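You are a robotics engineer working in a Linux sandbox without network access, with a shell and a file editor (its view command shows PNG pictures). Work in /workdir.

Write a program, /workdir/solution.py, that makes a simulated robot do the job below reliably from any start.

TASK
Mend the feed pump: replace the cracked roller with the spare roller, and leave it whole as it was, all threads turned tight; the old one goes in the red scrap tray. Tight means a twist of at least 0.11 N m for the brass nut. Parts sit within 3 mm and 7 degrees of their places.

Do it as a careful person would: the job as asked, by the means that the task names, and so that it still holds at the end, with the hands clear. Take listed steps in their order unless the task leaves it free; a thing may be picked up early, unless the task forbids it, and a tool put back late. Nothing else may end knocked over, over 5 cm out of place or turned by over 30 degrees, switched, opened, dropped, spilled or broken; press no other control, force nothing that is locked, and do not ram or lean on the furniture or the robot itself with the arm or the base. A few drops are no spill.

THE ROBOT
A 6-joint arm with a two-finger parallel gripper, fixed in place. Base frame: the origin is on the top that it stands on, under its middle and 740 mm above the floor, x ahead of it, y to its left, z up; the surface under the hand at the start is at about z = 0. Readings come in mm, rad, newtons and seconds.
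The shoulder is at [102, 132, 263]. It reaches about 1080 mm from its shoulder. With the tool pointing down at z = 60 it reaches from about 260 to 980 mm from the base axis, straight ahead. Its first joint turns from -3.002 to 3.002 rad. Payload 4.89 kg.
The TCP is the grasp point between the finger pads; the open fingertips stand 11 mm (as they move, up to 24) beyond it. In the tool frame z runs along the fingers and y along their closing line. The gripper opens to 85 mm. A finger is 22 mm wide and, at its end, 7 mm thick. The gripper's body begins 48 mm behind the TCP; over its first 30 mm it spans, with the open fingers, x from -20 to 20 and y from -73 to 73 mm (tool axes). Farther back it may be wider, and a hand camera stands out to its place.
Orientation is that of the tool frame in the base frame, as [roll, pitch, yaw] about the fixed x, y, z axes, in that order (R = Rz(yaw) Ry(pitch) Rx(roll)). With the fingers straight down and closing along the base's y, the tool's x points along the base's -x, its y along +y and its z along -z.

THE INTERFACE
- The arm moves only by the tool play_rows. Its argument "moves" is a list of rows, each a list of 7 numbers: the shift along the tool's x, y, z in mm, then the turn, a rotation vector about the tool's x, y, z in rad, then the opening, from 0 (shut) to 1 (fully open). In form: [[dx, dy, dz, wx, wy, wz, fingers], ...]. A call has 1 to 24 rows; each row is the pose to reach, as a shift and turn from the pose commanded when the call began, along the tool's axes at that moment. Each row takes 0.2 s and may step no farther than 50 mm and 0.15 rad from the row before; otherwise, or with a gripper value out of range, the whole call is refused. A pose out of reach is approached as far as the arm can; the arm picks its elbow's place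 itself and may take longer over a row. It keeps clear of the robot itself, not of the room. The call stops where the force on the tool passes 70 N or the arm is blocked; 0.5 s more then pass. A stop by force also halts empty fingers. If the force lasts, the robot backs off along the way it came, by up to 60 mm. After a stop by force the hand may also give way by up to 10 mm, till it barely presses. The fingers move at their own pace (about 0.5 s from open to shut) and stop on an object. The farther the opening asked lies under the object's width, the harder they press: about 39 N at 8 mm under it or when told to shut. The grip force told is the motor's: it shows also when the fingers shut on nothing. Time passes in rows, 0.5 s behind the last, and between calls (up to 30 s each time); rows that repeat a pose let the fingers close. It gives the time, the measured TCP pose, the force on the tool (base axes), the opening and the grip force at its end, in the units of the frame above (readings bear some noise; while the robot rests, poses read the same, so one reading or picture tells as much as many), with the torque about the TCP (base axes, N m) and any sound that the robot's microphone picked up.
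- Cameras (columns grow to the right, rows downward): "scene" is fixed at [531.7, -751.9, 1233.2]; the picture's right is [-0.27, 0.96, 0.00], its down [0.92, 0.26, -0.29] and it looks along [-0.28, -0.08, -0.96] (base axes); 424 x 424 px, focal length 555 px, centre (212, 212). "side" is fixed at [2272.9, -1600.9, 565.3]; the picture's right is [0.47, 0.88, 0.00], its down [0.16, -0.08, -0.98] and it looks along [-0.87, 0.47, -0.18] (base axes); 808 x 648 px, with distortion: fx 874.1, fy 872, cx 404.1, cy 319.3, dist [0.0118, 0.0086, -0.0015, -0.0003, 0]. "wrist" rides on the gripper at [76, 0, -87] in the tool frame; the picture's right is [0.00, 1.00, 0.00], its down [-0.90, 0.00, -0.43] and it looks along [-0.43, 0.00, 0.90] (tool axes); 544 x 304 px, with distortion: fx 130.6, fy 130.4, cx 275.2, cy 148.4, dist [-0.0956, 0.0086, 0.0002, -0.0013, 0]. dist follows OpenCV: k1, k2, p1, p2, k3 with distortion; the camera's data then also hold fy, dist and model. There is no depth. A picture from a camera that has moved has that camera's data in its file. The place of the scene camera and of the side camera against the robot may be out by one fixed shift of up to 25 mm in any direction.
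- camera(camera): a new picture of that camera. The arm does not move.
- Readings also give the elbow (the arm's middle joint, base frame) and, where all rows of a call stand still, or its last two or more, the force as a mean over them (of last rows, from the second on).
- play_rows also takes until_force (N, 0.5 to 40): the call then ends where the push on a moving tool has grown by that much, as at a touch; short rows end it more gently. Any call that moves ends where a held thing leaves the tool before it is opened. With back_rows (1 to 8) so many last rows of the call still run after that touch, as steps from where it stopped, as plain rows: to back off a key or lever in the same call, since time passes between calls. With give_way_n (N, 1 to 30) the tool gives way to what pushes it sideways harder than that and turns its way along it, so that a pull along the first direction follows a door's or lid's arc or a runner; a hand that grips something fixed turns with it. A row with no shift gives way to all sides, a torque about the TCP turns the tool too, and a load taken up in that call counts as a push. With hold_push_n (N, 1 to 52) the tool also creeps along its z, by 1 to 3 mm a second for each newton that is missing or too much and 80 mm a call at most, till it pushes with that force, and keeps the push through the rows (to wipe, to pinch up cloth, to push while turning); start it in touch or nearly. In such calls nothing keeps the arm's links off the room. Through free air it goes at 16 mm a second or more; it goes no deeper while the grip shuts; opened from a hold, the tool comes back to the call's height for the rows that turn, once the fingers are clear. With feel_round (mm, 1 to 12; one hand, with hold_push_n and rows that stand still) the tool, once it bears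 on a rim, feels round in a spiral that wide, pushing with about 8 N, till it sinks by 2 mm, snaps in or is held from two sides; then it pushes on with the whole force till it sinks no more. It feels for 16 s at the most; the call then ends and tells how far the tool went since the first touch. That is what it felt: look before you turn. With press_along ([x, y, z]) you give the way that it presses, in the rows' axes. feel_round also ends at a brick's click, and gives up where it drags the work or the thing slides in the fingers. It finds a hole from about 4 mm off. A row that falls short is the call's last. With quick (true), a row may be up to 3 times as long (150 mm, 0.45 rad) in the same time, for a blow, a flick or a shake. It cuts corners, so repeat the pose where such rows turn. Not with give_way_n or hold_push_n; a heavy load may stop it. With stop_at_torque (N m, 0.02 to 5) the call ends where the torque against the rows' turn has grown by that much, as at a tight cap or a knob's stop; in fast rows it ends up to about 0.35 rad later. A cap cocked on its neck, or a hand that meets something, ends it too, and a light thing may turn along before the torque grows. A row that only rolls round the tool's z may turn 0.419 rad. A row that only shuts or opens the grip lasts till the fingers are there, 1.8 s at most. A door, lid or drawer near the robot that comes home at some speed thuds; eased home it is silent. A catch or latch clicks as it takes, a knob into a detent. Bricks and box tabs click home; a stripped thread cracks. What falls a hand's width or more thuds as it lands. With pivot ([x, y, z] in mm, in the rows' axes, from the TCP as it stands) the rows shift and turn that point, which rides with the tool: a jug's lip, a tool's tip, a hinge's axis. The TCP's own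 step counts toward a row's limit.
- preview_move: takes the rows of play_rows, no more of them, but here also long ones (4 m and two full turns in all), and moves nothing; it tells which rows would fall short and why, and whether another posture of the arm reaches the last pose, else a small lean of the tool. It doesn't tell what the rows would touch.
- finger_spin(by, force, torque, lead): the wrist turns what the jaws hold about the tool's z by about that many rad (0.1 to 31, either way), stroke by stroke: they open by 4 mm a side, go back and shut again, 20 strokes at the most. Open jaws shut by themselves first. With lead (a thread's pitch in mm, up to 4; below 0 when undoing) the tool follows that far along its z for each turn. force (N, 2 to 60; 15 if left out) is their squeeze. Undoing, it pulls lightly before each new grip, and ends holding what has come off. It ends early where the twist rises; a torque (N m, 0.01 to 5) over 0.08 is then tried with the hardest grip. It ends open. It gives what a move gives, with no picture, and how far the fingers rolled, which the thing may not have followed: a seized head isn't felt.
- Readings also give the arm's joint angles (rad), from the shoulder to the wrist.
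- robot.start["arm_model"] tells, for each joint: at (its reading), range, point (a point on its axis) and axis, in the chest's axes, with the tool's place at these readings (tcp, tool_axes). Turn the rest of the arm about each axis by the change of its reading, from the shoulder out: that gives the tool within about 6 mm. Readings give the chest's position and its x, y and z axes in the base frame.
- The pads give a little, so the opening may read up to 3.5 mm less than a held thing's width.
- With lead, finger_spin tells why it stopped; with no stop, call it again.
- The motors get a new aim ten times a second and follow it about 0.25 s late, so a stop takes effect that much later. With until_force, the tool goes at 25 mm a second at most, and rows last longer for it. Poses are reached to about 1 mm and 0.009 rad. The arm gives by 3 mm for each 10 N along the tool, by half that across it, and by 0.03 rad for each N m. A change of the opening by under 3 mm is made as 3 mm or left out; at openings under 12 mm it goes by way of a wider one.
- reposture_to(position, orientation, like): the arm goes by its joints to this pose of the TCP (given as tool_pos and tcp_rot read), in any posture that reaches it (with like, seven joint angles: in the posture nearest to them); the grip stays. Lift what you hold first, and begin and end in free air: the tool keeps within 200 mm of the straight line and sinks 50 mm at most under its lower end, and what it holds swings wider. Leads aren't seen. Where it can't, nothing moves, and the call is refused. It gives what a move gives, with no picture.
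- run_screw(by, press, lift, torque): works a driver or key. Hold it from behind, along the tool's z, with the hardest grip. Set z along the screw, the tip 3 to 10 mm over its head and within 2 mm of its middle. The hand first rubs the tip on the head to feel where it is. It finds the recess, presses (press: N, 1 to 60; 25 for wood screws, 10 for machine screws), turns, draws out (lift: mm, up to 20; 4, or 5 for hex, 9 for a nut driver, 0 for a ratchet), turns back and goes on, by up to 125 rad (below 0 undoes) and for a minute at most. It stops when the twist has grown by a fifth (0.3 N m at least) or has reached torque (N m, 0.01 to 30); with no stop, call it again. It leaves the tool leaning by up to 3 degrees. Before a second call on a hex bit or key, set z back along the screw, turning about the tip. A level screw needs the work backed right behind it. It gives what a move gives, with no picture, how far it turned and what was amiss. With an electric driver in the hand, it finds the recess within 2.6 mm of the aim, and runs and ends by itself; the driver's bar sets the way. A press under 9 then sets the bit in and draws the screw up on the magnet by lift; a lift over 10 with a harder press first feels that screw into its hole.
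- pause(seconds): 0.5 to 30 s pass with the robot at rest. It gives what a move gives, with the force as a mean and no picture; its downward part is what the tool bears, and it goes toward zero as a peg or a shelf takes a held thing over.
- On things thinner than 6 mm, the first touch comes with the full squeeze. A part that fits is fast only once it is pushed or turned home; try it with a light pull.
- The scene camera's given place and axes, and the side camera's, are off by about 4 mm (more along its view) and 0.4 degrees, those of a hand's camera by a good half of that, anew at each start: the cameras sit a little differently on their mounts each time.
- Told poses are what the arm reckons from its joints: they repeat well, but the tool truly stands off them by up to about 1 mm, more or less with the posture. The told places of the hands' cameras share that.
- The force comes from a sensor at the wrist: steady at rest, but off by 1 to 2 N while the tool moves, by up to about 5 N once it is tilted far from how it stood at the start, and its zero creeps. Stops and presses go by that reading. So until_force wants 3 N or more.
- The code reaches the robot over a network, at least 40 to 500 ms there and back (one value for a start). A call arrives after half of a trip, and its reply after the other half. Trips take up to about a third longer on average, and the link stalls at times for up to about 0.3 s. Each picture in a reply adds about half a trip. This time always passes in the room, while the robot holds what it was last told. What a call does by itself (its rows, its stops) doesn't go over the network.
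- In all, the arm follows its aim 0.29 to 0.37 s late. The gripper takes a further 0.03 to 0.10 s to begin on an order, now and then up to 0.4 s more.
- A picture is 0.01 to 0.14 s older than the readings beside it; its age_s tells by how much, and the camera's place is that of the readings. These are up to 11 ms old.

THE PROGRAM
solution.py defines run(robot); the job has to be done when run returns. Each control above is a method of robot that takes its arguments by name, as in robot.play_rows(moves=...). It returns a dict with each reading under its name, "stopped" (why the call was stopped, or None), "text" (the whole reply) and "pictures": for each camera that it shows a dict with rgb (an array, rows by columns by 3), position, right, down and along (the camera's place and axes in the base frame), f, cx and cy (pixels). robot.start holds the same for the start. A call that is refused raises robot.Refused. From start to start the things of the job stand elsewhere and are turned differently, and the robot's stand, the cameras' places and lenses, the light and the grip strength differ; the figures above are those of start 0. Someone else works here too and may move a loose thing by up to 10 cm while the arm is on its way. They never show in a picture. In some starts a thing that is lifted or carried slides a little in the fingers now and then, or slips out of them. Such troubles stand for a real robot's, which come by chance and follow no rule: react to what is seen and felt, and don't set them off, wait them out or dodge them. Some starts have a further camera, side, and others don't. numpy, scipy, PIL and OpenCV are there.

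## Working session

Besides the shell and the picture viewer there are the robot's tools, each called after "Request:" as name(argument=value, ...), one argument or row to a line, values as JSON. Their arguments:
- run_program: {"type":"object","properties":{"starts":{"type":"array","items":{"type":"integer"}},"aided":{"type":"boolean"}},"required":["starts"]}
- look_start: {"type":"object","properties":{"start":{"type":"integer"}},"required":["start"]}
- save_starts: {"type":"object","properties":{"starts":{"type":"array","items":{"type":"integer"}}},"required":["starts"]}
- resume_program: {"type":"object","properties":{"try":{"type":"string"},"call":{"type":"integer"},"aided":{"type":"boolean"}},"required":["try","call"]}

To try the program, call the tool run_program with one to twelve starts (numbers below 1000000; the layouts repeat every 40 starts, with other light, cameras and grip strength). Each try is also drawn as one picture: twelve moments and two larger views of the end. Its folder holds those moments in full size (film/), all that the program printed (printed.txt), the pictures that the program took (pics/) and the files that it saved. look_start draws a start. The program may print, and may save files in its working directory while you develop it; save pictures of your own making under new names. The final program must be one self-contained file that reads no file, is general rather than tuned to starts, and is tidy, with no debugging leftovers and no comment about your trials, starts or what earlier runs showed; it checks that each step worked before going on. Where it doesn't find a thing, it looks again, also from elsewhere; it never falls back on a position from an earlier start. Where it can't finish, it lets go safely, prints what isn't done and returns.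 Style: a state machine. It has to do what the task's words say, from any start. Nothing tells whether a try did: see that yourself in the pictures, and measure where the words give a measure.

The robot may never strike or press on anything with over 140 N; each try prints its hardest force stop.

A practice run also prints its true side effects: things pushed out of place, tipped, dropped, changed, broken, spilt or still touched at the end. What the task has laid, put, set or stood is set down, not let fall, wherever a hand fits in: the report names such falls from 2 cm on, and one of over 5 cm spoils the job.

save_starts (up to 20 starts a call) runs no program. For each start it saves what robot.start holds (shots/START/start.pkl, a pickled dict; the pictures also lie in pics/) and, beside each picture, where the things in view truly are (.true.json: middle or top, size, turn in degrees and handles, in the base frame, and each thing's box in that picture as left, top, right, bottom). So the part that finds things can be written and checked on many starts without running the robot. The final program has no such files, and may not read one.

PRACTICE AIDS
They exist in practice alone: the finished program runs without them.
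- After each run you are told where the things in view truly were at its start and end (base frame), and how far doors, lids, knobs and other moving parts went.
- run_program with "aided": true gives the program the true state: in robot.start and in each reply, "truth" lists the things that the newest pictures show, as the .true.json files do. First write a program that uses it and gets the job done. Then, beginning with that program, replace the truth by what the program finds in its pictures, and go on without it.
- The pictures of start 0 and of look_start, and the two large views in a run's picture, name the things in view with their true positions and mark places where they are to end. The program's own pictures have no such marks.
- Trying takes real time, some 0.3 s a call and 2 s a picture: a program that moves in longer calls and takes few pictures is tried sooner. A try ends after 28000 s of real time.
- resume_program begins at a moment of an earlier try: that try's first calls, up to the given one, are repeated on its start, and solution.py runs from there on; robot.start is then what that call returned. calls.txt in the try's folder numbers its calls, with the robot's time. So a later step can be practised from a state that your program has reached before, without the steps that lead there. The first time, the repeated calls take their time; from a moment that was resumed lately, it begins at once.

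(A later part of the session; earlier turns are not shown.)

```bash
cd /workdir; ls; ls dev dev/bak1; wc -l dev/*.py; cat dev/build.sh; cat dev/p1.py
```

```text
__pycache__
dev
pics
runs
shots
solution.py
start0
dev:
bak1
build.sh
cam.py
col.py
d.py
data.py
drop.py
e1.py
e2.py
e3.py
e4.py
e5.py
e6.py
ev.py
hooks.py
lib.py
logged.py
m.py
mont.py
motion.py
p1.py
p2.py
p3.py
pv.py
r.py
sim.py
t.py
v1.py
v2.py
v3.py
vision.py
xcover.py

dev/bak1:
p1.py
p2.py
p3.py
pv.py
sim.py
    22 dev/cam.py
    27 dev/col.py
    15 dev/d.py
    20 dev/data.py
    30 dev/drop.py
    14 dev/e1.py
    26 dev/e2.py
    24 dev/e3.py
    12 dev/e4.py
    87 dev/e5.py
   101 dev/e6.py
    13 dev/ev.py
    58 dev/hooks.py
    45 dev/lib.py
    35 dev/logged.py
    13 dev/m.py
    10 dev/mont.py
   144 dev/motion.py
   376 dev/p1.py
   402 dev/p2.py
   465 dev/p3.py
     8 dev/pv.py
    32 dev/r.py
   118 dev/sim.py
    12 dev/t.py
    49 dev/v1.py
    19 dev/v2.py
    22 dev/v3.py
   212 dev/vision.py
    41 dev/xcover.py
  2452 total
cd /workdir
cat dev/p1.py dev/p2.py dev/p3.py > /tmp/final.py
if [ "$1" = final ]; then cp /tmp/final.py solution.py; else cat /tmp/final.py dev/logged.py dev/hooks.py $2 > solution.py; fi
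python3 -m py_compile solution.py; python3 -m pyflakes /tmp/final.py 2>/dev/null; wc -l /tmp/final.py
"""Mend the feed pump: swap its cracked roller for the spare one.

The job is a state machine (Job). Parts are found in the wrist camera's pictures by fitting
their outlines, every way of the arm is checked against a model of the bench, and every contact
is made under a force limit. Lengths are in mm, angles in rad, forces in N, in the base frame.
"""
import contextlib
import itertools
from collections import namedtuple
from enum import Enum

import cv2
import numpy as np
from scipy.optimize import least_squares
from scipy.spatial.transform import Rotation

UP = np.array([0.0, 0.0, 1.0])
QUARTER = np.pi / 2


class Trouble(Exception):
    """A step did not work out."""


class NoRoom(Trouble):
    """No pose or way is free for the arm."""


def wrap(angle, period=2 * np.pi):
    return (angle + period / 2) % period - period / 2


def ramp(value, low, high):
    return np.clip((value - low) / (high - low), 0, 1)


def about_z(angle):
    c, s = np.cos(angle), np.sin(angle)
    return np.array([[c, -s, 0], [s, c, 0], [0, 0, 1]])


def about_y(angle):
    c, s = np.cos(angle), np.sin(angle)
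    return np.array([[c, 0, s], [0, 1, 0], [-s, 0, c]])


def level(point, z=0.0):
    return np.array([point[0], point[1], z])


def apart(a, b):
    return np.hypot(a[0] - b[0], a[1] - b[1])


def circle(count):
    angle = np.linspace(0, 2 * np.pi, count, endpoint=False)
    return np.column_stack([np.cos(angle), np.sin(angle), 0 * angle])


class Place(namedtuple("Place", "point yaw lean", defaults=(0.0, 0.0))):
    """Where a thing is. Its axis leans from the upright towards the yaw."""

    @property
    def axes(self):
        return about_z(self.yaw) @ about_y(self.lean)

    def to_base(self, points):
        return self.point + np.asarray(points, float) @ self.axes.T

    def to_own(self, points):
        return (points - self.point) @ self.axes


# ---------------------------------------------------------------------------- the pump's parts

class Drum(namedtuple("Drum", "x y low high radius hole")):
    clear = property(lambda self: self.hole == self.radius)


class Part(namedtuple("Part", "name colour drums symmetry leans seat tips opening")):
    """A part is located by the middle of its first drum, by which it is gripped: seat is that
    point's height in the pump, and the fingertips go down to tips above it. The shape repeats
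    after a turn by symmetry (0: it is round). leans are the ways in which it lies after a fall."""

    spread = property(lambda self: max(np.hypot(drum.x, drum.y) + drum.radius for drum in self.drums))

    def rest(self, lean=0.0):
        """Height of the middle over a floor on which the part bears."""
        return max((np.hypot(drum.x, drum.y) + drum.radius) * abs(np.sin(lean)) - z * np.cos(lean)
                   for drum in self.drums for z in (drum.low, drum.high))

    def footprint(self, place):
        """Standing drums (x, y, radius, top) that cover the part at a place."""
        sin, cos = abs(np.sin(place.lean)), abs(np.cos(place.lean))
        for x, y, low, high, radius, _ in self.drums:
            middle, half = place.to_base([x, y, (low + high) / 2]), (high - low) / 2
            yield middle[0], middle[1], np.hypot(radius, half * sin), middle[2] + radius * sin + half * cos


THIRD = 2 * np.pi / 3
PINS = np.array([about_z(k * THIRD) @ [0, -23, 0] for k in range(3)])
ROLLER, KNOB, SHELL = Drum(0, 0, -10, 10, 9, 4.2), Drum(0, 0, -7.5, 7.5, 12, 0), Drum(0, 0, -78.5, -7.5, 50, 50)
RINGS = tuple(Drum(x, y, -8, -1, 7.5, 3.5) for x, y, _ in PINS)

COVER = Part("cover", "black", (KNOB, SHELL), 0, (QUARTER, 2.72, np.pi), 133.5, -4, 42)
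NUT = Part("brass nut", "brass", (Drum(0, 0, -6.5, 6.5, 11, 3.2),), 0, (QUARTER,), 110.5, -4.3, 32)
RETAINER = Part("retainer", "orange", (Drum(0, 0, -8, 8, 11, 3.5), *RINGS), THIRD, (np.pi,), 95, 1.5, 32)
CRACKED = Part("cracked roller", "brown", (ROLLER,), 0, (QUARTER,), 77, -1, 29)
SPARE = Part("spare roller", "white", (ROLLER,), 0, (QUARTER,), 77, -4, 29)

BODY_HALF, BODY_TOP = np.array([65.0, 60.0]), 54.0
HEAD_RADIUS, ROTOR_TOP, PIN_TOP, STUD_TOP = 44.0, 67.0, 94.0, 114.0
THREAD, PITCH = 8.0, 1.0
# What stands up from the body, as (x, y, radius, top): rotor, stud, pins and the tube's track.
HEAD = ((0, 0, HEAD_RADIUS, ROTOR_TOP), (0, 0, 11, STUD_TOP + 3), *((x, y, 9, PIN_TOP) for x, y, _ in PINS),
        *((x, y, 7, 88) for x, y, _ in 38 * circle(20)[:11]))
TRAY_HALF, TRAY_TOP, TRAY_FLOOR = np.array([46.5, 39.5]), 22.0, 4.0


def rollers_on(pins):
    """The sound rollers on these pins of the rotor, as one shape to look for."""
    drums = tuple(ROLLER._replace(x=PINS[k, 0], y=PINS[k, 1]) for k in pins)
    return SPARE._replace(name="rotor", symmetry=2 * np.pi, drums=drums)


def outline(part, place, eye):
    """Edge points, their tangents and surface points that the eye sees, from the part's middle.
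    A clear drum counts only where the part is not upright."""
    eye, radial = place.to_own(eye), circle(28)
    along = np.cross(UP, radial)
    edges, tangents, surface = [], [], []
    for drum in (drum for drum in part.drums if place.lean or not drum.clear):
        centre = np.array([drum.x, drum.y, 0.0])
        rim = centre + drum.radius * radial
        facing = ((eye - rim) * radial).sum(1) > 0
        for z, cap_seen in ((drum.high, eye[2] > drum.high), (drum.low, eye[2] < drum.low)):
            edges.append(rim[facing | cap_seen | drum.clear] + z * UP)
            tangents.append(along[facing | cap_seen | drum.clear])
            if cap_seen and not drum.clear:
                surface.append(centre + (drum.radius + drum.hole) / 2 * radial[::2] + z * UP)
                if drum.hole:
                    edges.append(centre + drum.hole * radial[::2] + z * UP)
                    tangents.append(along[::2])
        flanks = facing != np.roll(facing, 1)
        for z in np.linspace(drum.low, drum.high, 7)[1:-1]:
            edges.append(rim[flanks] + z * UP)
            tangents.append(np.tile(UP, (flanks.sum(), 1)))
            if place.lean and not drum.clear:
                surface.append(rim[np.roll(facing, 3) & np.roll(facing, -3)][::2] + z * UP)
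    edges, tangents, surface = np.vstack(edges), np.vstack(tangents), np.vstack(surface)
    seen, back = in_sight(part, edges, eye), place.axes.T
    return edges[seen] @ back, tangents[seen] @ back, surface[in_sight(part, surface, eye)] @ back


def in_sight(part, points, eye):
    """Which points no other drum of the part hides."""
    sight = (eye - points) / np.linalg.norm(eye - points, axis=1)[:, None]
    x, y, z = np.moveaxis(points + np.arange(0, 30, 2.0)[:, None, None] * sight, -1, 0)
    hidden = np.zeros(len(points), bool)
    for drum in (drum for drum in part.drums if not drum.clear):
        away = np.hypot(x - drum.x, y - drum.y) - drum.radius
        hidden |= (away[0] > 0.5) & ((away < -0.5) & (drum.low < z) & (z < drum.high)).any(0)
    return ~hidden


# ---------------------------------------------------------------------------- pictures

MAT_TINT = np.array([-0.20, 0.14])  # log(red / green) and log(blue / green) of the mat
NO_CORRECTION = np.zeros(6)


class Camera:
    """Where a picture was taken from; mount (a shift and a turn) corrects the told place."""

    def __init__(self, picture, mount):
        told = np.column_stack([picture["right"], picture["down"], picture["along"]])
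        self.axes = told @ Rotation.from_rotvec(mount[3:]).as_matrix()
        self.eye = picture["position"] + told @ mount[:3]
        self.focal = np.array([picture["f"], picture.get("fy", picture["f"])])
        self.centre = np.array([picture["cx"], picture["cy"]])
        self.distortion = picture.get("dist", np.zeros(5))

    def project(self, points):
        x, y, z = np.moveaxis((points - self.eye) @ self.axes, -1, 0)
        z = np.maximum(z, 0.2 * np.hypot(x, y) + 1e-6)
        x, y = x / z, y / z
        k1, k2, p1, p2, k3 = self.distortion
        r2 = x * x + y * y
        gain = 1 + r2 * (k1 + r2 * (k2 + r2 * k3))
        bent = [x * gain + 2 * p1 * x * y + p2 * (r2 + 2 * x * x),
                y * gain + p1 * (r2 + 2 * y * y) + 2 * p2 * x * y]
        return np.stack(bent, -1) * self.focal + self.centre

    def normals(self, points, tangents):
        step = self.project(points + 0.1 * tangents) - self.project(points)
        return step[:, ::-1] * [1, -1] / (np.linalg.norm(step, axis=1)[:, None] + 1e-9)


def lookup(image, pixels):
    rows = pixels.reshape(-1, pixels.shape[-2], 2).astype(np.float32)
    return cv2.remap(image, rows, None, cv2.INTER_LINEAR).reshape(pixels.shape[:-1] + image.shape[2:])


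class View(Camera):
    """A picture with its edges, and its colours balanced against the mat. Where the mat's tint
    in this camera is not yet known, the room as a whole is first taken for grey."""

    ZOOM = 2

    def __init__(self, picture, mount=NO_CORRECTION, mat_tint=None):
        super().__init__(picture, mount)
        self.picture = picture
        rgb = cv2.GaussianBlur(picture["rgb"].astype(np.float32), (0, 0), 0.6)
        logs = np.log(rgb + 6)
        tint, light = logs[..., ::2] - logs[..., 1:2], logs.mean(2)
        mat_light = np.percentile(light, 80)
        if mat_tint is None:
            mat_tint = np.median(tint, axis=(0, 1)) + MAT_TINT
        for spread in (0.16, 0.08, 0.06):
            mat = (np.linalg.norm(tint - mat_tint, axis=2) < spread) & (light > np.median(light))
            if mat.sum() > 200:
                mat_tint, mat_light = np.median(tint[mat], axis=0), np.median(light[mat])
        self.mat_tint = mat_tint
        self.tint, self.light = tint - mat_tint + MAT_TINT, light - mat_light
        fine = cv2.resize(rgb, None, fx=self.ZOOM, fy=self.ZOOM, interpolation=cv2.INTER_CUBIC)
        du, dv = (cv2.Scharr(fine, -1, *order) * self.ZOOM / 32 for order in ((1, 0), (0, 1)))
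        self.slopes = np.dstack([(du * du - dv * dv).mean(2), 2 * (du * dv).mean(2)])

    def likeness(self, colour):
        """For each pixel, from 0 to 1, how well it has this colour."""
        red, blue = self.tint[..., 0], self.tint[..., 1]
        strength, hue = np.hypot(red, blue), np.degrees(np.arctan2(blue, red))

        def hued(middle, width, least):
            return ramp(abs(wrap(hue - middle, 360)), width, width / 2) * ramp(strength, least / 2, least)

        return {
            "mat": lambda: hued(140, 36, 0.16),
            "teal": lambda: hued(183, 30, 0.14) * ramp(self.light, 0.0, -0.15),
            "red": lambda: hued(0, 26, 0.6),
            "brass": lambda: hued(-75, 22, 0.45),
            "orange": lambda: hued(-41, 28, 0.36),
            "brown": lambda: hued(-45, 34, 0.24),
            "white": lambda: ramp(strength, 0.22, 0.1) * ramp(self.light, -0.9, 0.2),
            "black": lambda: ramp(strength, 0.22, 0.1) * ramp(self.light, -0.35, -0.7),
        }[colour]().astype(np.float32)

    def colour_at(self, colour, points):
        return lookup(self.likeness(colour), self.project(points))

    def edge(self, pixels, normals):
        """Strength of the edges that run across the normals."""
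        slopes = lookup(self.slopes, (pixels + 0.5) * self.ZOOM - 0.5)
        u, v = normals[:, 0], normals[:, 1]
        return np.sqrt(np.maximum(slopes[..., 0] * (u * u - v * v) + slopes[..., 1] * 2 * u * v, 0))


# ---------------------------------------------------------------------------- finding things

LEVEL, PLUMB = np.eye(3)[:2], np.eye(3)[2:]


class Sighting(namedtuple("Sighting", "place edge colour")):
    """A fitted place, and how far the picture bears out the outline and the colour there."""

    score = property(lambda self: self.edge * self.colour)
    sure = property(lambda self: self.edge > 0.16 and self.score > 0.12)


def match(view, part, guess, reach, swing=0.0, ways=LEVEL):
    """Fit the part within reach (along ways) and swing (in yaw) of a guess."""
    likeness = view.likeness(part.colour)
    steps = np.arange(-reach, reach + 0.5)
    points = guess.point + np.array(list(itertools.product(steps, repeat=len(ways))))[:, None] @ ways
    trials = []
    for yaw in guess.yaw + np.linspace(-swing, swing, 2 * int(np.ceil(swing / 0.1)) + 1):
        edges, tangents, surface = outline(part, guess._replace(yaw=yaw), view.eye)
        strength = view.edge(view.project(points + edges), view.normals(guess.point + edges, tangents))
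        score = (strength / (strength + 6)).mean(1)
        score += 0.5 * lookup(likeness, view.project(points + surface)).mean(1)
        trials.append((score.max(), guess._replace(point=points[score.argmax(), 0], yaw=yaw)))
    place, edge = refine(view, part, max(trials, key=lambda trial: trial[0])[1], ways, swing > 0)
    surface = place.point + outline(part, place, view.eye)[2]
    return Sighting(place, edge, lookup(likeness, view.project(surface)).mean())


def refine(view, part, place, ways, turning):
    """Draw the part's outline onto the nearest edges; also tells how much of it they bear out."""
    span, lever = np.linspace(-1.5, 1.5, 31), 20.0
    for _ in range(4):
        edges, tangents, _ = outline(part, place, view.eye)
        points = place.point + edges
        pixels, normals = view.project(points), view.normals(points, tangents)
        profile = view.edge(pixels + span[:, None, None] * normals, normals)
        miss, strength = span[profile.argmax(0)], profile.max(0)
        weight = strength / (strength + 8) * (abs(miss) < span[-1]) / (1 + (miss / 0.6) ** 2)
        motions = [*ways, np.cross(UP, edges) / lever * turning]
        effect = np.array([((view.project(points + m) - pixels) * normals).sum(1) for m in motions])
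        step = np.linalg.solve(effect * weight @ effect.T + 0.05 * np.eye(len(effect)), effect * weight @ miss)
        place = place._replace(point=place.point + step[:-1] @ ways, yaw=place.yaw + step[-1] / lever)
    return place, weight.mean()


def match_loose(view, part, point, floor, reach):
    """Fit a part that bears on a floor, turned in any way, upright or as it may have fallen."""
    def fit(lean):
        z = floor + part.rest(lean)
        guess = Place(view.eye + (point - view.eye) * (z - view.eye[2]) / (point[2] - view.eye[2]), 0.0, lean)
        return match(view, part, guess, reach, np.pi if lean % np.pi else part.symmetry / 2)

    return max(map(fit, (0.0, *part.leans)), key=lambda seen: seen.score * (0.9 if seen.place.lean else 1))


def grid(frame, half, z, step):
    """Points of a level plane round a place, as the rows and columns of a map."""
    x, y = np.meshgrid(*(np.arange(-size, size + step / 2, step) for size in half))
    return Place(level(frame.point, z), frame.yaw).to_base(np.dstack([x, y, 0 * x]))


def mean_within(image, radius):
    size = 2 * int(round(radius)) + 1
    disc = cv2.getStructuringElement(cv2.MORPH_ELLIPSE, (size, size)).astype(np.float32)
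    return cv2.filter2D(image, -1, disc / disc.sum())


def peaks(score, points, distance, least):
    """Score and point wherever a map's score is the highest within a distance; best first."""
    top = (score >= cv2.dilate(score, np.ones((distance, distance)))) & (score > least)
    return sorted(zip(score[top], points[top]), key=lambda peak: -peak[0])


def blobs(view, colour, points, radius, ring):
    """For each point of a map, how well a disc stands out in the colour from a ring (radii in cells)."""
    disc, size = mean_within(view.colour_at(colour, points), radius), int(ring)
    rim = cv2.circle(np.zeros((2 * size + 1, 2 * size + 1), np.uint8), (size, size), size, 1)
    return disc - (cv2.dilate(disc, rim) + cv2.filter2D(disc, -1, rim / rim.sum())) / 2


def spot_pump(view):
    """Rough places of a teal body with mat round it, anywhere ahead of the robot; best first."""
    points = grid(Place(np.array([550.0, 0, 0])), (500, 1000), BODY_TOP, 5)
    score = blobs(view, "teal", points, 16, 34) * mean_within(view.colour_at("mat", points), 34)
    return [point for _, point in peaks(score, points, 41, 0.02)]


def fit_pump(view, guess):
    """The place of the pump's teal top near a guess, or None."""
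    sizes, trials = [tuple(2 * (BODY_HALF + rim).astype(int) + 1) for rim in (0, 8)], []
    for yaw in guess.yaw + np.arange(-0.7, 0.7, 0.015):
        points = grid(guess._replace(yaw=yaw), BODY_HALF + 30, BODY_TOP, 1)
        teal = view.colour_at("teal", points)
        inside, with_rim = (cv2.boxFilter(teal, -1, size, normalize=False, borderType=cv2.BORDER_CONSTANT)
                            for size in sizes)
        score = (2 * inside - with_rim) / np.prod(sizes[0])
        trials.append((score.max(), Place(level(points.reshape(-1, 3)[score.argmax()]), yaw)))
    score, place = max(trials, key=lambda trial: trial[0])
    return place if score > 0.12 else None


def spot_tray(view, near, reach):
    points = grid(Place(near), (reach, reach), (TRAY_TOP + TRAY_FLOOR) / 2, 2)
    for _, point in peaks(blobs(view, "red", points, 24, 52), points, 41, 0.25):
        return level(point)
    raise Trouble("the scrap tray is not to be seen")


def solve_mount(sightings, height):
    """The wrist camera's mount from pictures of one point of known height: (picture, pixel, point)."""
    def misses(values):
        mount, point = values[:6], values[6:]
        seen = [(Camera(picture, mount).project(point) - pixel) / 0.25 for picture, pixel, _ in sightings]
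        return np.concatenate([*seen, mount[:3] / 3.0, mount[3:] / 0.006, [(point[2] - height) / 0.6]])

    start = np.append(NO_CORRECTION, np.mean([point for _, _, point in sightings], axis=0))
    result = least_squares(misses, start, loss="soft_l1", x_scale="jac")
    return result.x[:6], 0.25 * np.median(abs(result.fun[:2 * len(sightings)]))
```

```bash
cd /workdir; cat dev/p2.py
```

```text
# ---------------------------------------------------------------------------- the arm

SHOULDER = np.array([60.0, 0.0, 263.0])
UPPER_ARM, FOREARM, WRIST_OFFSET, STRETCH = 425.0, 392.0, 133.7, 806.0
FULL_OPENING, TIP, CAMERA_SIDE, WRIST_ROLL = 85.0, 24.0, 76.0, 2.8

TURNS, RIGHTING_TILT = sorted(np.linspace(-np.pi, np.pi, 24, endpoint=False), key=abs), 0.6


def axes(yaw, tilt):
    """The tool's axes. The yaw points to the camera's side; a tilt swings the fingers that way."""
    return about_z(yaw) @ np.diag([1, -1, -1]) @ about_y(tilt)


def bearing(point):
    return np.arctan2(point[1] - SHOULDER[1], point[0] - SHOULDER[0])


def heading(point):
    """Angle of the arm's first joint when its wrist stands over the point."""
    return bearing(point) - np.arcsin(min(1.0, WRIST_OFFSET / apart(point, SHOULDER)))


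def tool_pose(point, yaw, tilt=0.0):
    """A pose (x, y, z, yaw, tilt) whose yaw is counted from the middle of the wrist's range."""
    middle = heading(point) + np.pi
    return np.array([*point, middle + wrap(yaw - middle), tilt])


def raised(pose, by):
    return pose + [0, 0, by, 0, 0]


def at_height(pose, z):
    return raised(pose, z - pose[2])


def line(start, end, step):
    count = max(np.linalg.norm(end[:3] - start[:3]) / step, np.linalg.norm(end[3:] - start[3:]) / 0.12, 1)
    return list(np.linspace(start, end, int(np.ceil(count)) + 1)[1:])


def hand_spheres(pose, opening):
    """Spheres (x, y, z, radius) that cover the camera, the gripper and its fingers."""
    spheres = [[CAMERA_SIDE, 0, -95, 24], [50, 0, -105, 20], [0, 0, -65, 22]]
    for side in (-1, 1):
        spheres += [[x, side * (opening / 2 + 4), z, 6] for x in (-6, 6) for z in (18, 6, -6)]
        spheres += [[0, side * (opening / 2 + 14), -22, 17], [0, side * (opening / 4 + 36), -42, 19],
                    [0, side * 52, -64, 22]]
    spheres = np.array(spheres, float)
    return np.column_stack([pose[:3] + spheres[:, :3] @ axes(*pose[3:]).T, spheres[:, 3]])


def arm_spheres(pose):
    """Spheres that cover the forearm and the wrist; None where the arm does not reach."""
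    camera_side, _, fingers = axes(*pose[3:]).T
    hand = pose[:3] - 242 * fingers
    side = about_z(heading(hand))[:, 1]
    link = np.cross(side, fingers) / np.linalg.norm(np.cross(side, fingers))
    wrist, shoulder = hand + 100 * link, SHOULDER + (WRIST_OFFSET - 127) * side
    knuckle = wrist - 127 * side
    span = np.linalg.norm(knuckle - shoulder)
    if not 250 < span < STRETCH or link @ camera_side < np.cos(WRIST_ROLL + 0.1):
        return None
    way, along = (knuckle - shoulder) / span, (span ** 2 + UPPER_ARM ** 2 - FOREARM ** 2) / (2 * span)
    elbow = shoulder + along * way + np.sqrt(UPPER_ARM ** 2 - along ** 2) * np.cross(way, side)
    limbs = ((elbow, knuckle, 16), (knuckle - 20 * side, wrist + 20 * side, 6),
             (wrist + 20 * link, hand, 5), (hand, pose[:3] - 85 * fingers, 7))
    centres = np.vstack([np.linspace(*limb) for limb in limbs])
    return np.column_stack([centres, np.full(len(centres), 41.0)])


class Arm:
    """Turns poses in the base frame into the robot's relative rows."""

    def __init__(self, robot):
        self.robot, self.reading = robot, robot.start
        self.opening = min(self.width, FULL_OPENING)
        self.unloaded, self.heard = 0.0, ""
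        self.adopt_reading()

    position = property(lambda self: np.array(self.reading["tool_pos"], float))
    rotation = property(lambda self: Rotation.from_euler("xyz", self.reading["tcp_rot"]).as_matrix())
    width = property(lambda self: self.reading["width"])
    roll = property(lambda self: self.reading["joint angles"][-1])
    push = property(lambda self: self.reading.get("mean force", self.reading["force"])[2] - self.unloaded)

    def adopt_reading(self):
        """Take the measured pose for the commanded one."""
        side, fingers = np.cross(UP, self.rotation[:, 1]), self.rotation[:, 2]
        self.pose = tool_pose(self.position, np.arctan2(side[1], side[0]), np.arctan2(fingers @ side, -fingers[2]))
        self.aim = self.position, self.rotation

    def aim_at(self, pose):
        self.pose, self.aim = pose, (pose[:3], axes(*pose[3:]))

    def send(self, rows, **options):
        """Play rows; tells why the robot stopped early, or None."""
        moves = [[*map(float, row), self.opening / FULL_OPENING] for row in rows]
        self.reading = self.robot.play_rows(moves=moves, **options)
        self.heard += self.reading.get("heard", "")
        return self.reading["stopped"]

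    def follow(self, poses, **options):
        for first in range(0, len(poses), 24):
            batch, (origin, tool) = poses[first:first + 24], self.aim
            rows = [[*(pose[:3] - origin) @ tool, *Rotation.from_matrix(tool.T @ axes(*pose[3:])).as_rotvec()]
                    for pose in batch]
            stopped = self.send(rows, **options)
            if stopped:
                self.adopt_reading()
                return stopped
            self.aim_at(batch[-1])
        return None

    def move(self, goal, step=40.0):
        """Go straight through free air."""
        for _ in range(2):
            stopped = self.follow(line(self.pose, goal, step))
            if stopped:
                raise Trouble(f"the arm stopped on its way ({stopped})")
            if np.linalg.norm(self.position - goal[:3]) < 5:
                return
            self.adopt_reading()
        raise Trouble("the arm fell short of its goal")

    def align(self, goal):
        """Come down onto a pose, always the same way round, until the joints' play is cancelled."""
        across = np.append(about_z(heading(goal)) @ [0, 3.0, 0], [0.02, 0])
        path = [raised(goal + across, 8), raised(goal, 8), raised(goal, 8), raised(goal, 4), goal, goal]
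        for _ in range(4):
            stopped = self.follow(line(self.pose, path[0], 30) + path[1:])
            if stopped:
                raise Trouble(f"the arm stopped on its way ({stopped})")
            lean = Rotation.from_matrix(axes(*goal[3:]).T @ self.rotation).magnitude()
            if apart(self.position, goal) < 0.5 and lean < 0.008:
                break
            self.adopt_reading()
        self.unloaded += self.push

    def lower(self, z, force, step=2.0):
        """Go down to a height; tells whether something was touched before that."""
        goal = at_height(self.pose, z)
        stopped = self.follow(line(self.pose, goal, step), until_force=force)
        if stopped and "force" not in stopped:
            raise Trouble(f"the arm stopped on its way down ({stopped})")
        if stopped:
            self.aim_at(at_height(goal, self.position[2]))
        return bool(stopped)

    def press(self, force):
        """Push down with a force for a while."""
        self.send([[0] * 6] * 15, hold_push_n=force)
        self.adopt_reading()

    def tug(self):
        """Whether what the fingers hold is fast."""
        pose = self.pose
        self.follow([raised(pose, 5)] * 4)
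        fast = self.push < -2
        self.follow([pose] * 3)
        return fast

    def grip(self, opening):
        self.opening = opening
        self.send([[0] * 6] * 2)
        return self.width

    def roll_to(self, roll, pitch=0.0, **options):
        """Roll the wrist (up: clockwise from above), following a thread of this pitch."""
        before, angle = self.roll, roll - self.roll
        stroke = np.array([0, 0, angle * pitch / (2 * np.pi), 0, 0, angle])
        rows = list(np.linspace(0, stroke, int(abs(angle) / 0.4) + 2)[1:])
        stopped = self.send(rows + rows[-1:], **options)
        done = stroke * (np.clip((self.roll - before) / angle, 0, 1) if stopped else 1)
        self.aim_at(self.pose - [0, 0, done[2], done[5], 0])
        return stopped

    def tighten(self, torque):
        """Spin a nut down; tells whether it stood still under the torque."""
        self.reading = self.robot.finger_spin(by=8, force=25, torque=torque, lead=PITCH)
        self.opening = self.width
        self.adopt_reading()
        return "torque" in (self.reading["stopped"] or "") and abs(self.reading["fingers rolled"]) < 0.6


# ---------------------------------------------------------------------------- the bench

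class Grasp(namedtuple("Grasp", "part offset turn tilt")):
    """How a part sits in the hand: its middle in the tool's axes, its yaw against the tool's,
    and the tilt at which it is to be set down."""

    def pose(self, point, yaw):
        """The pose, with this yaw of the tool, that puts the part upright at a point."""
        return tool_pose(point - axes(yaw, self.tilt) @ self.offset, yaw, self.tilt)

    def place(self, pose):
        return Place(pose[:3] + axes(*pose[3:]) @ self.offset, pose[3] + self.turn)

    def spheres(self, pose):
        foot = self.place(pose).point - (self.part.rest - 9) * UP
        return np.column_stack([foot + (self.part.spread - 9) * circle(12), np.full(12, 9.0)])


def grasp_of(part, place, yaw, tilt):
    """A grasp of the part at its place, and the pose in which it is made. A lying part is taken
    with the hand leaning one way and set down with it leaning the other way, so it tips upright."""
    if place.lying:
        grasp = Grasp(part, np.array([0, 0, TIP - 2]), 0.0, tilt)
        return grasp._replace(tilt=RIGHTING_TILT), grasp.pose(place.point, yaw)
    pad, height = [-6 * np.sign(tilt), 0, TIP], part.tips + 5 * abs(np.sin(tilt))
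    grasp = Grasp(part, pad - height * UP @ axes(yaw, tilt), place.yaw - yaw, tilt)
    return grasp, grasp.pose(place.point, yaw)


def to_box(points, low, high):
    return np.linalg.norm(np.maximum(np.maximum(low - points, points - high), 0), axis=1)


def to_drums(points, drums):
    """Distance to the nearest of some standing drums (x, y, radius, top)."""
    x, y, radius, top = np.reshape(drums, (-1, 4)).T[..., None]
    beside, above = apart(points.T, (x, y)) - radius, points[:, 2] - top
    return np.hypot(np.maximum(beside, 0), np.maximum(above, 0)).min(0, initial=np.inf)


def to_sheet(points, left, right, start, end):
    """Distance to a sheet that runs along x, and from start to end in y and z."""
    way, offset = np.subtract(end, start), points[:, 1:] - start
    across = offset - np.clip(offset @ way / (way @ way), 0, 1)[:, None] * way
    return np.hypot(np.linalg.norm(across, axis=1), points[:, 0] - np.clip(points[:, 0], left, right))


class Bench:
    """What stands in the arm's way. The frame has the pump at its origin, the scrap tray
    towards x and the standing cards towards y."""

    ROOMY = 12.0

    def __init__(self, pump):
        self.frame = self.pump = pump
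        self.tray, self.card_foot = None, 0.0
        self.fitted, self.loose = {COVER, NUT, RETAINER, CRACKED}, {}

    facing = property(lambda self: self.frame.yaw + QUARTER)

    def measure_card(self, view):
        """The pump's card hides the mat from its foot on."""
        strip = grid(Place(self.frame.to_base([-230, 25, 0]), self.frame.yaw), (100, 45), 0, 1)
        self.card_foot = (np.median(view.colour_at("mat", strip), axis=1) > 0.4).sum() - 20.0

    def in_tray(self, point):
        return apart(point, self.tray) < TRAY_RADIUS

    def floor(self, point):
        """Height of what a loose part rests on there."""
        if apart(point, self.pump.point) < HEAD_RADIUS - 8:
            return ROTOR_TOP
        if (abs(self.pump.to_own(point)[:2]) < BODY_HALF).all():
            return BODY_TOP
        return TRAY_FLOOR if self.in_tray(point) else 0.0

    def distance(self, points, ignore=None):
        """How far the points are from the cards, the wall, the pump, the tray and the loose parts."""
        own, at_pump, foot = self.frame.to_own(points), self.pump.to_own(points), self.card_foot
        drums = [(*place.point[:2], part.spread, place.point[2] + 10)
                 for part, place in self.loose.items() if part is not ignore]
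        if self.tray is not None and ignore is not CRACKED:
            drums.append((*self.tray[:2], TRAY_RADIUS + 18, TRAY_TOP))
        if COVER in self.fitted:
            drums.append((*self.pump.point[:2], COVER.spread, COVER.seat + 8))
        return np.min([to_sheet(own, -520, -60, (foot - 4, 0), (foot + 148, 264)),
                       to_sheet(own, -520, -60, (foot + 148, 264), (foot + 170, 264)),
                       to_sheet(own, -45, 378, (100, 0), (139, 264)),
                       to_sheet(own, -45, 378, (139, 264), (296, 0)),
                       to_box(own, [435, -70, 0], [700, 300, 265]),
                       own[:, 0] + 525,
                       to_box(at_pump, [*-BODY_HALF, 0], [*BODY_HALF, BODY_TOP]),
                       to_box(at_pump, [-50, -76, 0], [50, 0, 42]),
                       to_drums(at_pump, HEAD), to_drums(points, drums)], axis=0)

    def gaps(self, poses, opening, grasp=None, ignore=None):
        """For each pose, the least gap between the bench and the robot with what it holds.
        The arm's shape is known less well than the hand's, so its gaps count half."""
        def gap(pose):
            arm = arm_spheres(pose)
            if arm is None:
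                return -100.0
            spheres = np.vstack([arm, hand_spheres(pose, opening)] + ([grasp.spheres(pose)] if grasp else []))
            each = self.distance(spheres[:, :3], ignore) - spheres[:, 3]
            return min(each[:len(arm)].min() / 2, each[len(arm):].min())

        return np.array([gap(pose) for pose in poses])

    def best(self, options, room):
        """The first option that is roomy, else the roomiest one that is free at all."""
        tried = [(0.0, None)]
        for option in options:
            tried.append((room(option), option))
            if tried[-1][0] >= self.ROOMY:
                break
        choice = max(tried, key=lambda trial: trial[0])[1]
        if choice is None:
            raise NoRoom("there is no room for the arm")
        return choice

    def route(self, start, goal, opening, grasp):
        """Corners of a free way: up, across and down. What is held stays as low as it can."""
        def ends(pose):
            return [pose] + [at_height(pose, z) for z in (70, 120, 185, 240, 300, 340) if z > pose[2] + 10]

        def crossings(a, b):
            """Straight, round the front of the pump, with the hand's turn first or last, or by a step."""
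            x, y, _ = self.frame.to_own((a + b)[:3] / 2)
            front = np.append(self.frame.to_base([x, min(y, -130), max(a[2], b[2])]), (a + b)[3:] / 2)
            steps = line(a, b, 25)[:-1] if grasp and abs(a[2] - b[2]) > 30 else []
            return ([], [front], [np.append(a[:3], b[3:])], [np.append(b[:3], a[3:])],
                    *([at_height(pose, a[2]), at_height(pose, b[2])] for pose in steps))

        def effort(corners):
            points = np.array(corners)[:, :3]
            heights = (points[1:, 2] + points[:-1, 2]) / 2 - min(start[2], goal[2])
            return np.linalg.norm(np.diff(points, axis=0), axis=1) @ (1 + heights / 25 * bool(grasp)) + len(points)

        def room(corners):
            """Near its ends a way may be as tight as they are."""
            poses = np.array([pose for a, b in zip(corners, corners[1:]) for pose in line(a, b, 16)])
            near = [gap + 0.3 * np.linalg.norm((poses - end)[:, :3], axis=1) for end, gap in zip((start, goal), tight)]
            allowance = np.clip(self.ROOMY + 1 - np.minimum(*near), 0, 25)
            return (self.gaps(poses, opening, grasp) + allowance).min()

        tight = self.gaps([start, goal], opening, grasp)
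        ways = [[start, a, *via, b, goal] for a in ends(start) for b in ends(goal) for via in crossings(a, b)]
        way = self.best(sorted(ways, key=effort), room)
        return [b for a, b in zip(way, way[1:]) if b is not a]

    def viewpoint(self, point, height, opening, grasp):
        """A pose from which the wrist camera looks as straight down on a point as may be."""
        poses = [tool_pose(point + about_z(self.facing) @ [-back, 0, height + rise], self.facing)
                 for back in (CAMERA_SIDE, 40, 0, -40, -80, -140) for rise in (0, 40, 100)]
        return self.best(poses, lambda pose: self.gaps([pose], opening, grasp)[0])

    def plan_grasp(self, part, place):
        """Yaw and tilt of the hand for a loose part: upright and square to the bench if possible."""
        def room(option):
            pose = grasp_of(part, place, *option)[1]
            return self.gaps([pose, raised(pose, 20), raised(pose, 45)], part.opening, ignore=part).min() + 4

        if place.lying:
            by_sides = [(turn, tilt) for tilt in (-0.6, -0.5, -0.4, -0.2, 0, 0.2, 0.4) for turn in (0, np.pi)]
            by_ends = [(turn, tilt) for tilt in (0, 0.2, -0.2, 0.4, -0.4) for turn in (QUARTER, -QUARTER)]
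            return self.best([(place.yaw + turn, tilt) for turn, tilt in by_sides + by_ends], room)
        usual = self.facing + (wrap(place.yaw - self.pump.yaw, part.symmetry) if part.symmetry else 0)
        options = [(usual + turn, side * tilt) for tilt in (0.2, 0.35, 0.5) for turn in TURNS for side in (1, -1)]
        return self.best([(usual + turn, 0) for turn in TURNS] + options, room)

    def plan_parking(self, grasp, near):
        """A pose that puts the held part on the mat, near a point and well away from the rest."""
        part = grasp.part
        others = [(place.point, other.spread + 40 * (COVER in (part, other))) for other, place in self.loose.items()]
        others += [(self.tray, TRAY_RADIUS + 40 * (part is COVER)), (self.pump.point, 85)]

        def drawback(point):
            crowding = sum(max(0, size + part.spread + 45 - apart(point, other)) for other, size in others)
            astray = abs(apart(point, near) - 300 * (part is COVER))
            return 5 * crowding + astray + 1.5 * apart(point, SHOULDER)

        def room(option):
            poses = [option, raised(option, 45), raised(option, 130)]
            upright = grasp_of(part, grasp.place(option), self.facing, 0)[1]
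            return min(*self.gaps(poses, part.opening, grasp), *self.gaps([upright], part.opening))

        spots = grid(Place(self.frame.to_base([0, -120, 0]), self.frame.yaw), (320, 80), part.rest, 20)
        spots = sorted(spots.reshape(-1, 3), key=drawback)
        turns = (0.6, -0.6, 1.2, -1.2, 2.4, -2.4) if grasp.tilt else (0,)
        return self.best((grasp.pose(spot, self.facing + turn) for spot in spots for turn in turns), room)

    def plan_scrapping(self, grasp):
        """A pose that puts the held part in the tray; the hand may lean away from the cards."""
        spot = self.tray + about_z(self.frame.yaw) @ [-10, -14, TRAY_FLOOR + grasp.part.rest]
        poses = [grasp._replace(tilt=tilt).pose(spot, self.facing) for tilt in np.arange(0, 0.36, 0.05)]
        return self.best(poses, lambda pose: self.gaps([pose], grasp.part.opening, ignore=CRACKED)[0])

    def likely_spots(self, view, part, hand):
        """Where on the mat, in the tray or on the pump the picture shows the part's colour; best first."""
        def free(point):
            x, y, _ = self.frame.to_own(point)
            sight = np.linspace(point, view.eye, 40)[1:-4]
            past_hand = np.linalg.norm(sight[:, None] - hand[2:, :3], axis=2) > hand[2:, 3]
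            known = any(apart(point, place.point) < other.spread + 6 for other, place in self.loose.items())
            return (y < (self.card_foot + 15 if x < -60 else 95) and not known and past_hand.all()
                    and self.distance(sight, CRACKED).min() > 0)

        drum, found = part.drums[0], []
        radii, height = (drum.radius / 2, (part.spread + drum.radius) / 2 + 3), part.rest + drum.high / 2
        mat = grid(Place(self.frame.to_base([0, -95, 0]), self.frame.yaw), (410, 195), height, 2)
        ground = mean_within(view.colour_at("mat", mat) + view.colour_at("red", mat), 14)
        for points, weight in ((mat, ground), (grid(self.pump, BODY_HALF, BODY_TOP + 6 + height, 2), 0.6)):
            found += peaks(blobs(view, part.colour, points, *radii) * weight, points, 15, 0.05)
        return [point for _, point in sorted(found, key=lambda peak: -peak[0]) if free(point)]
```

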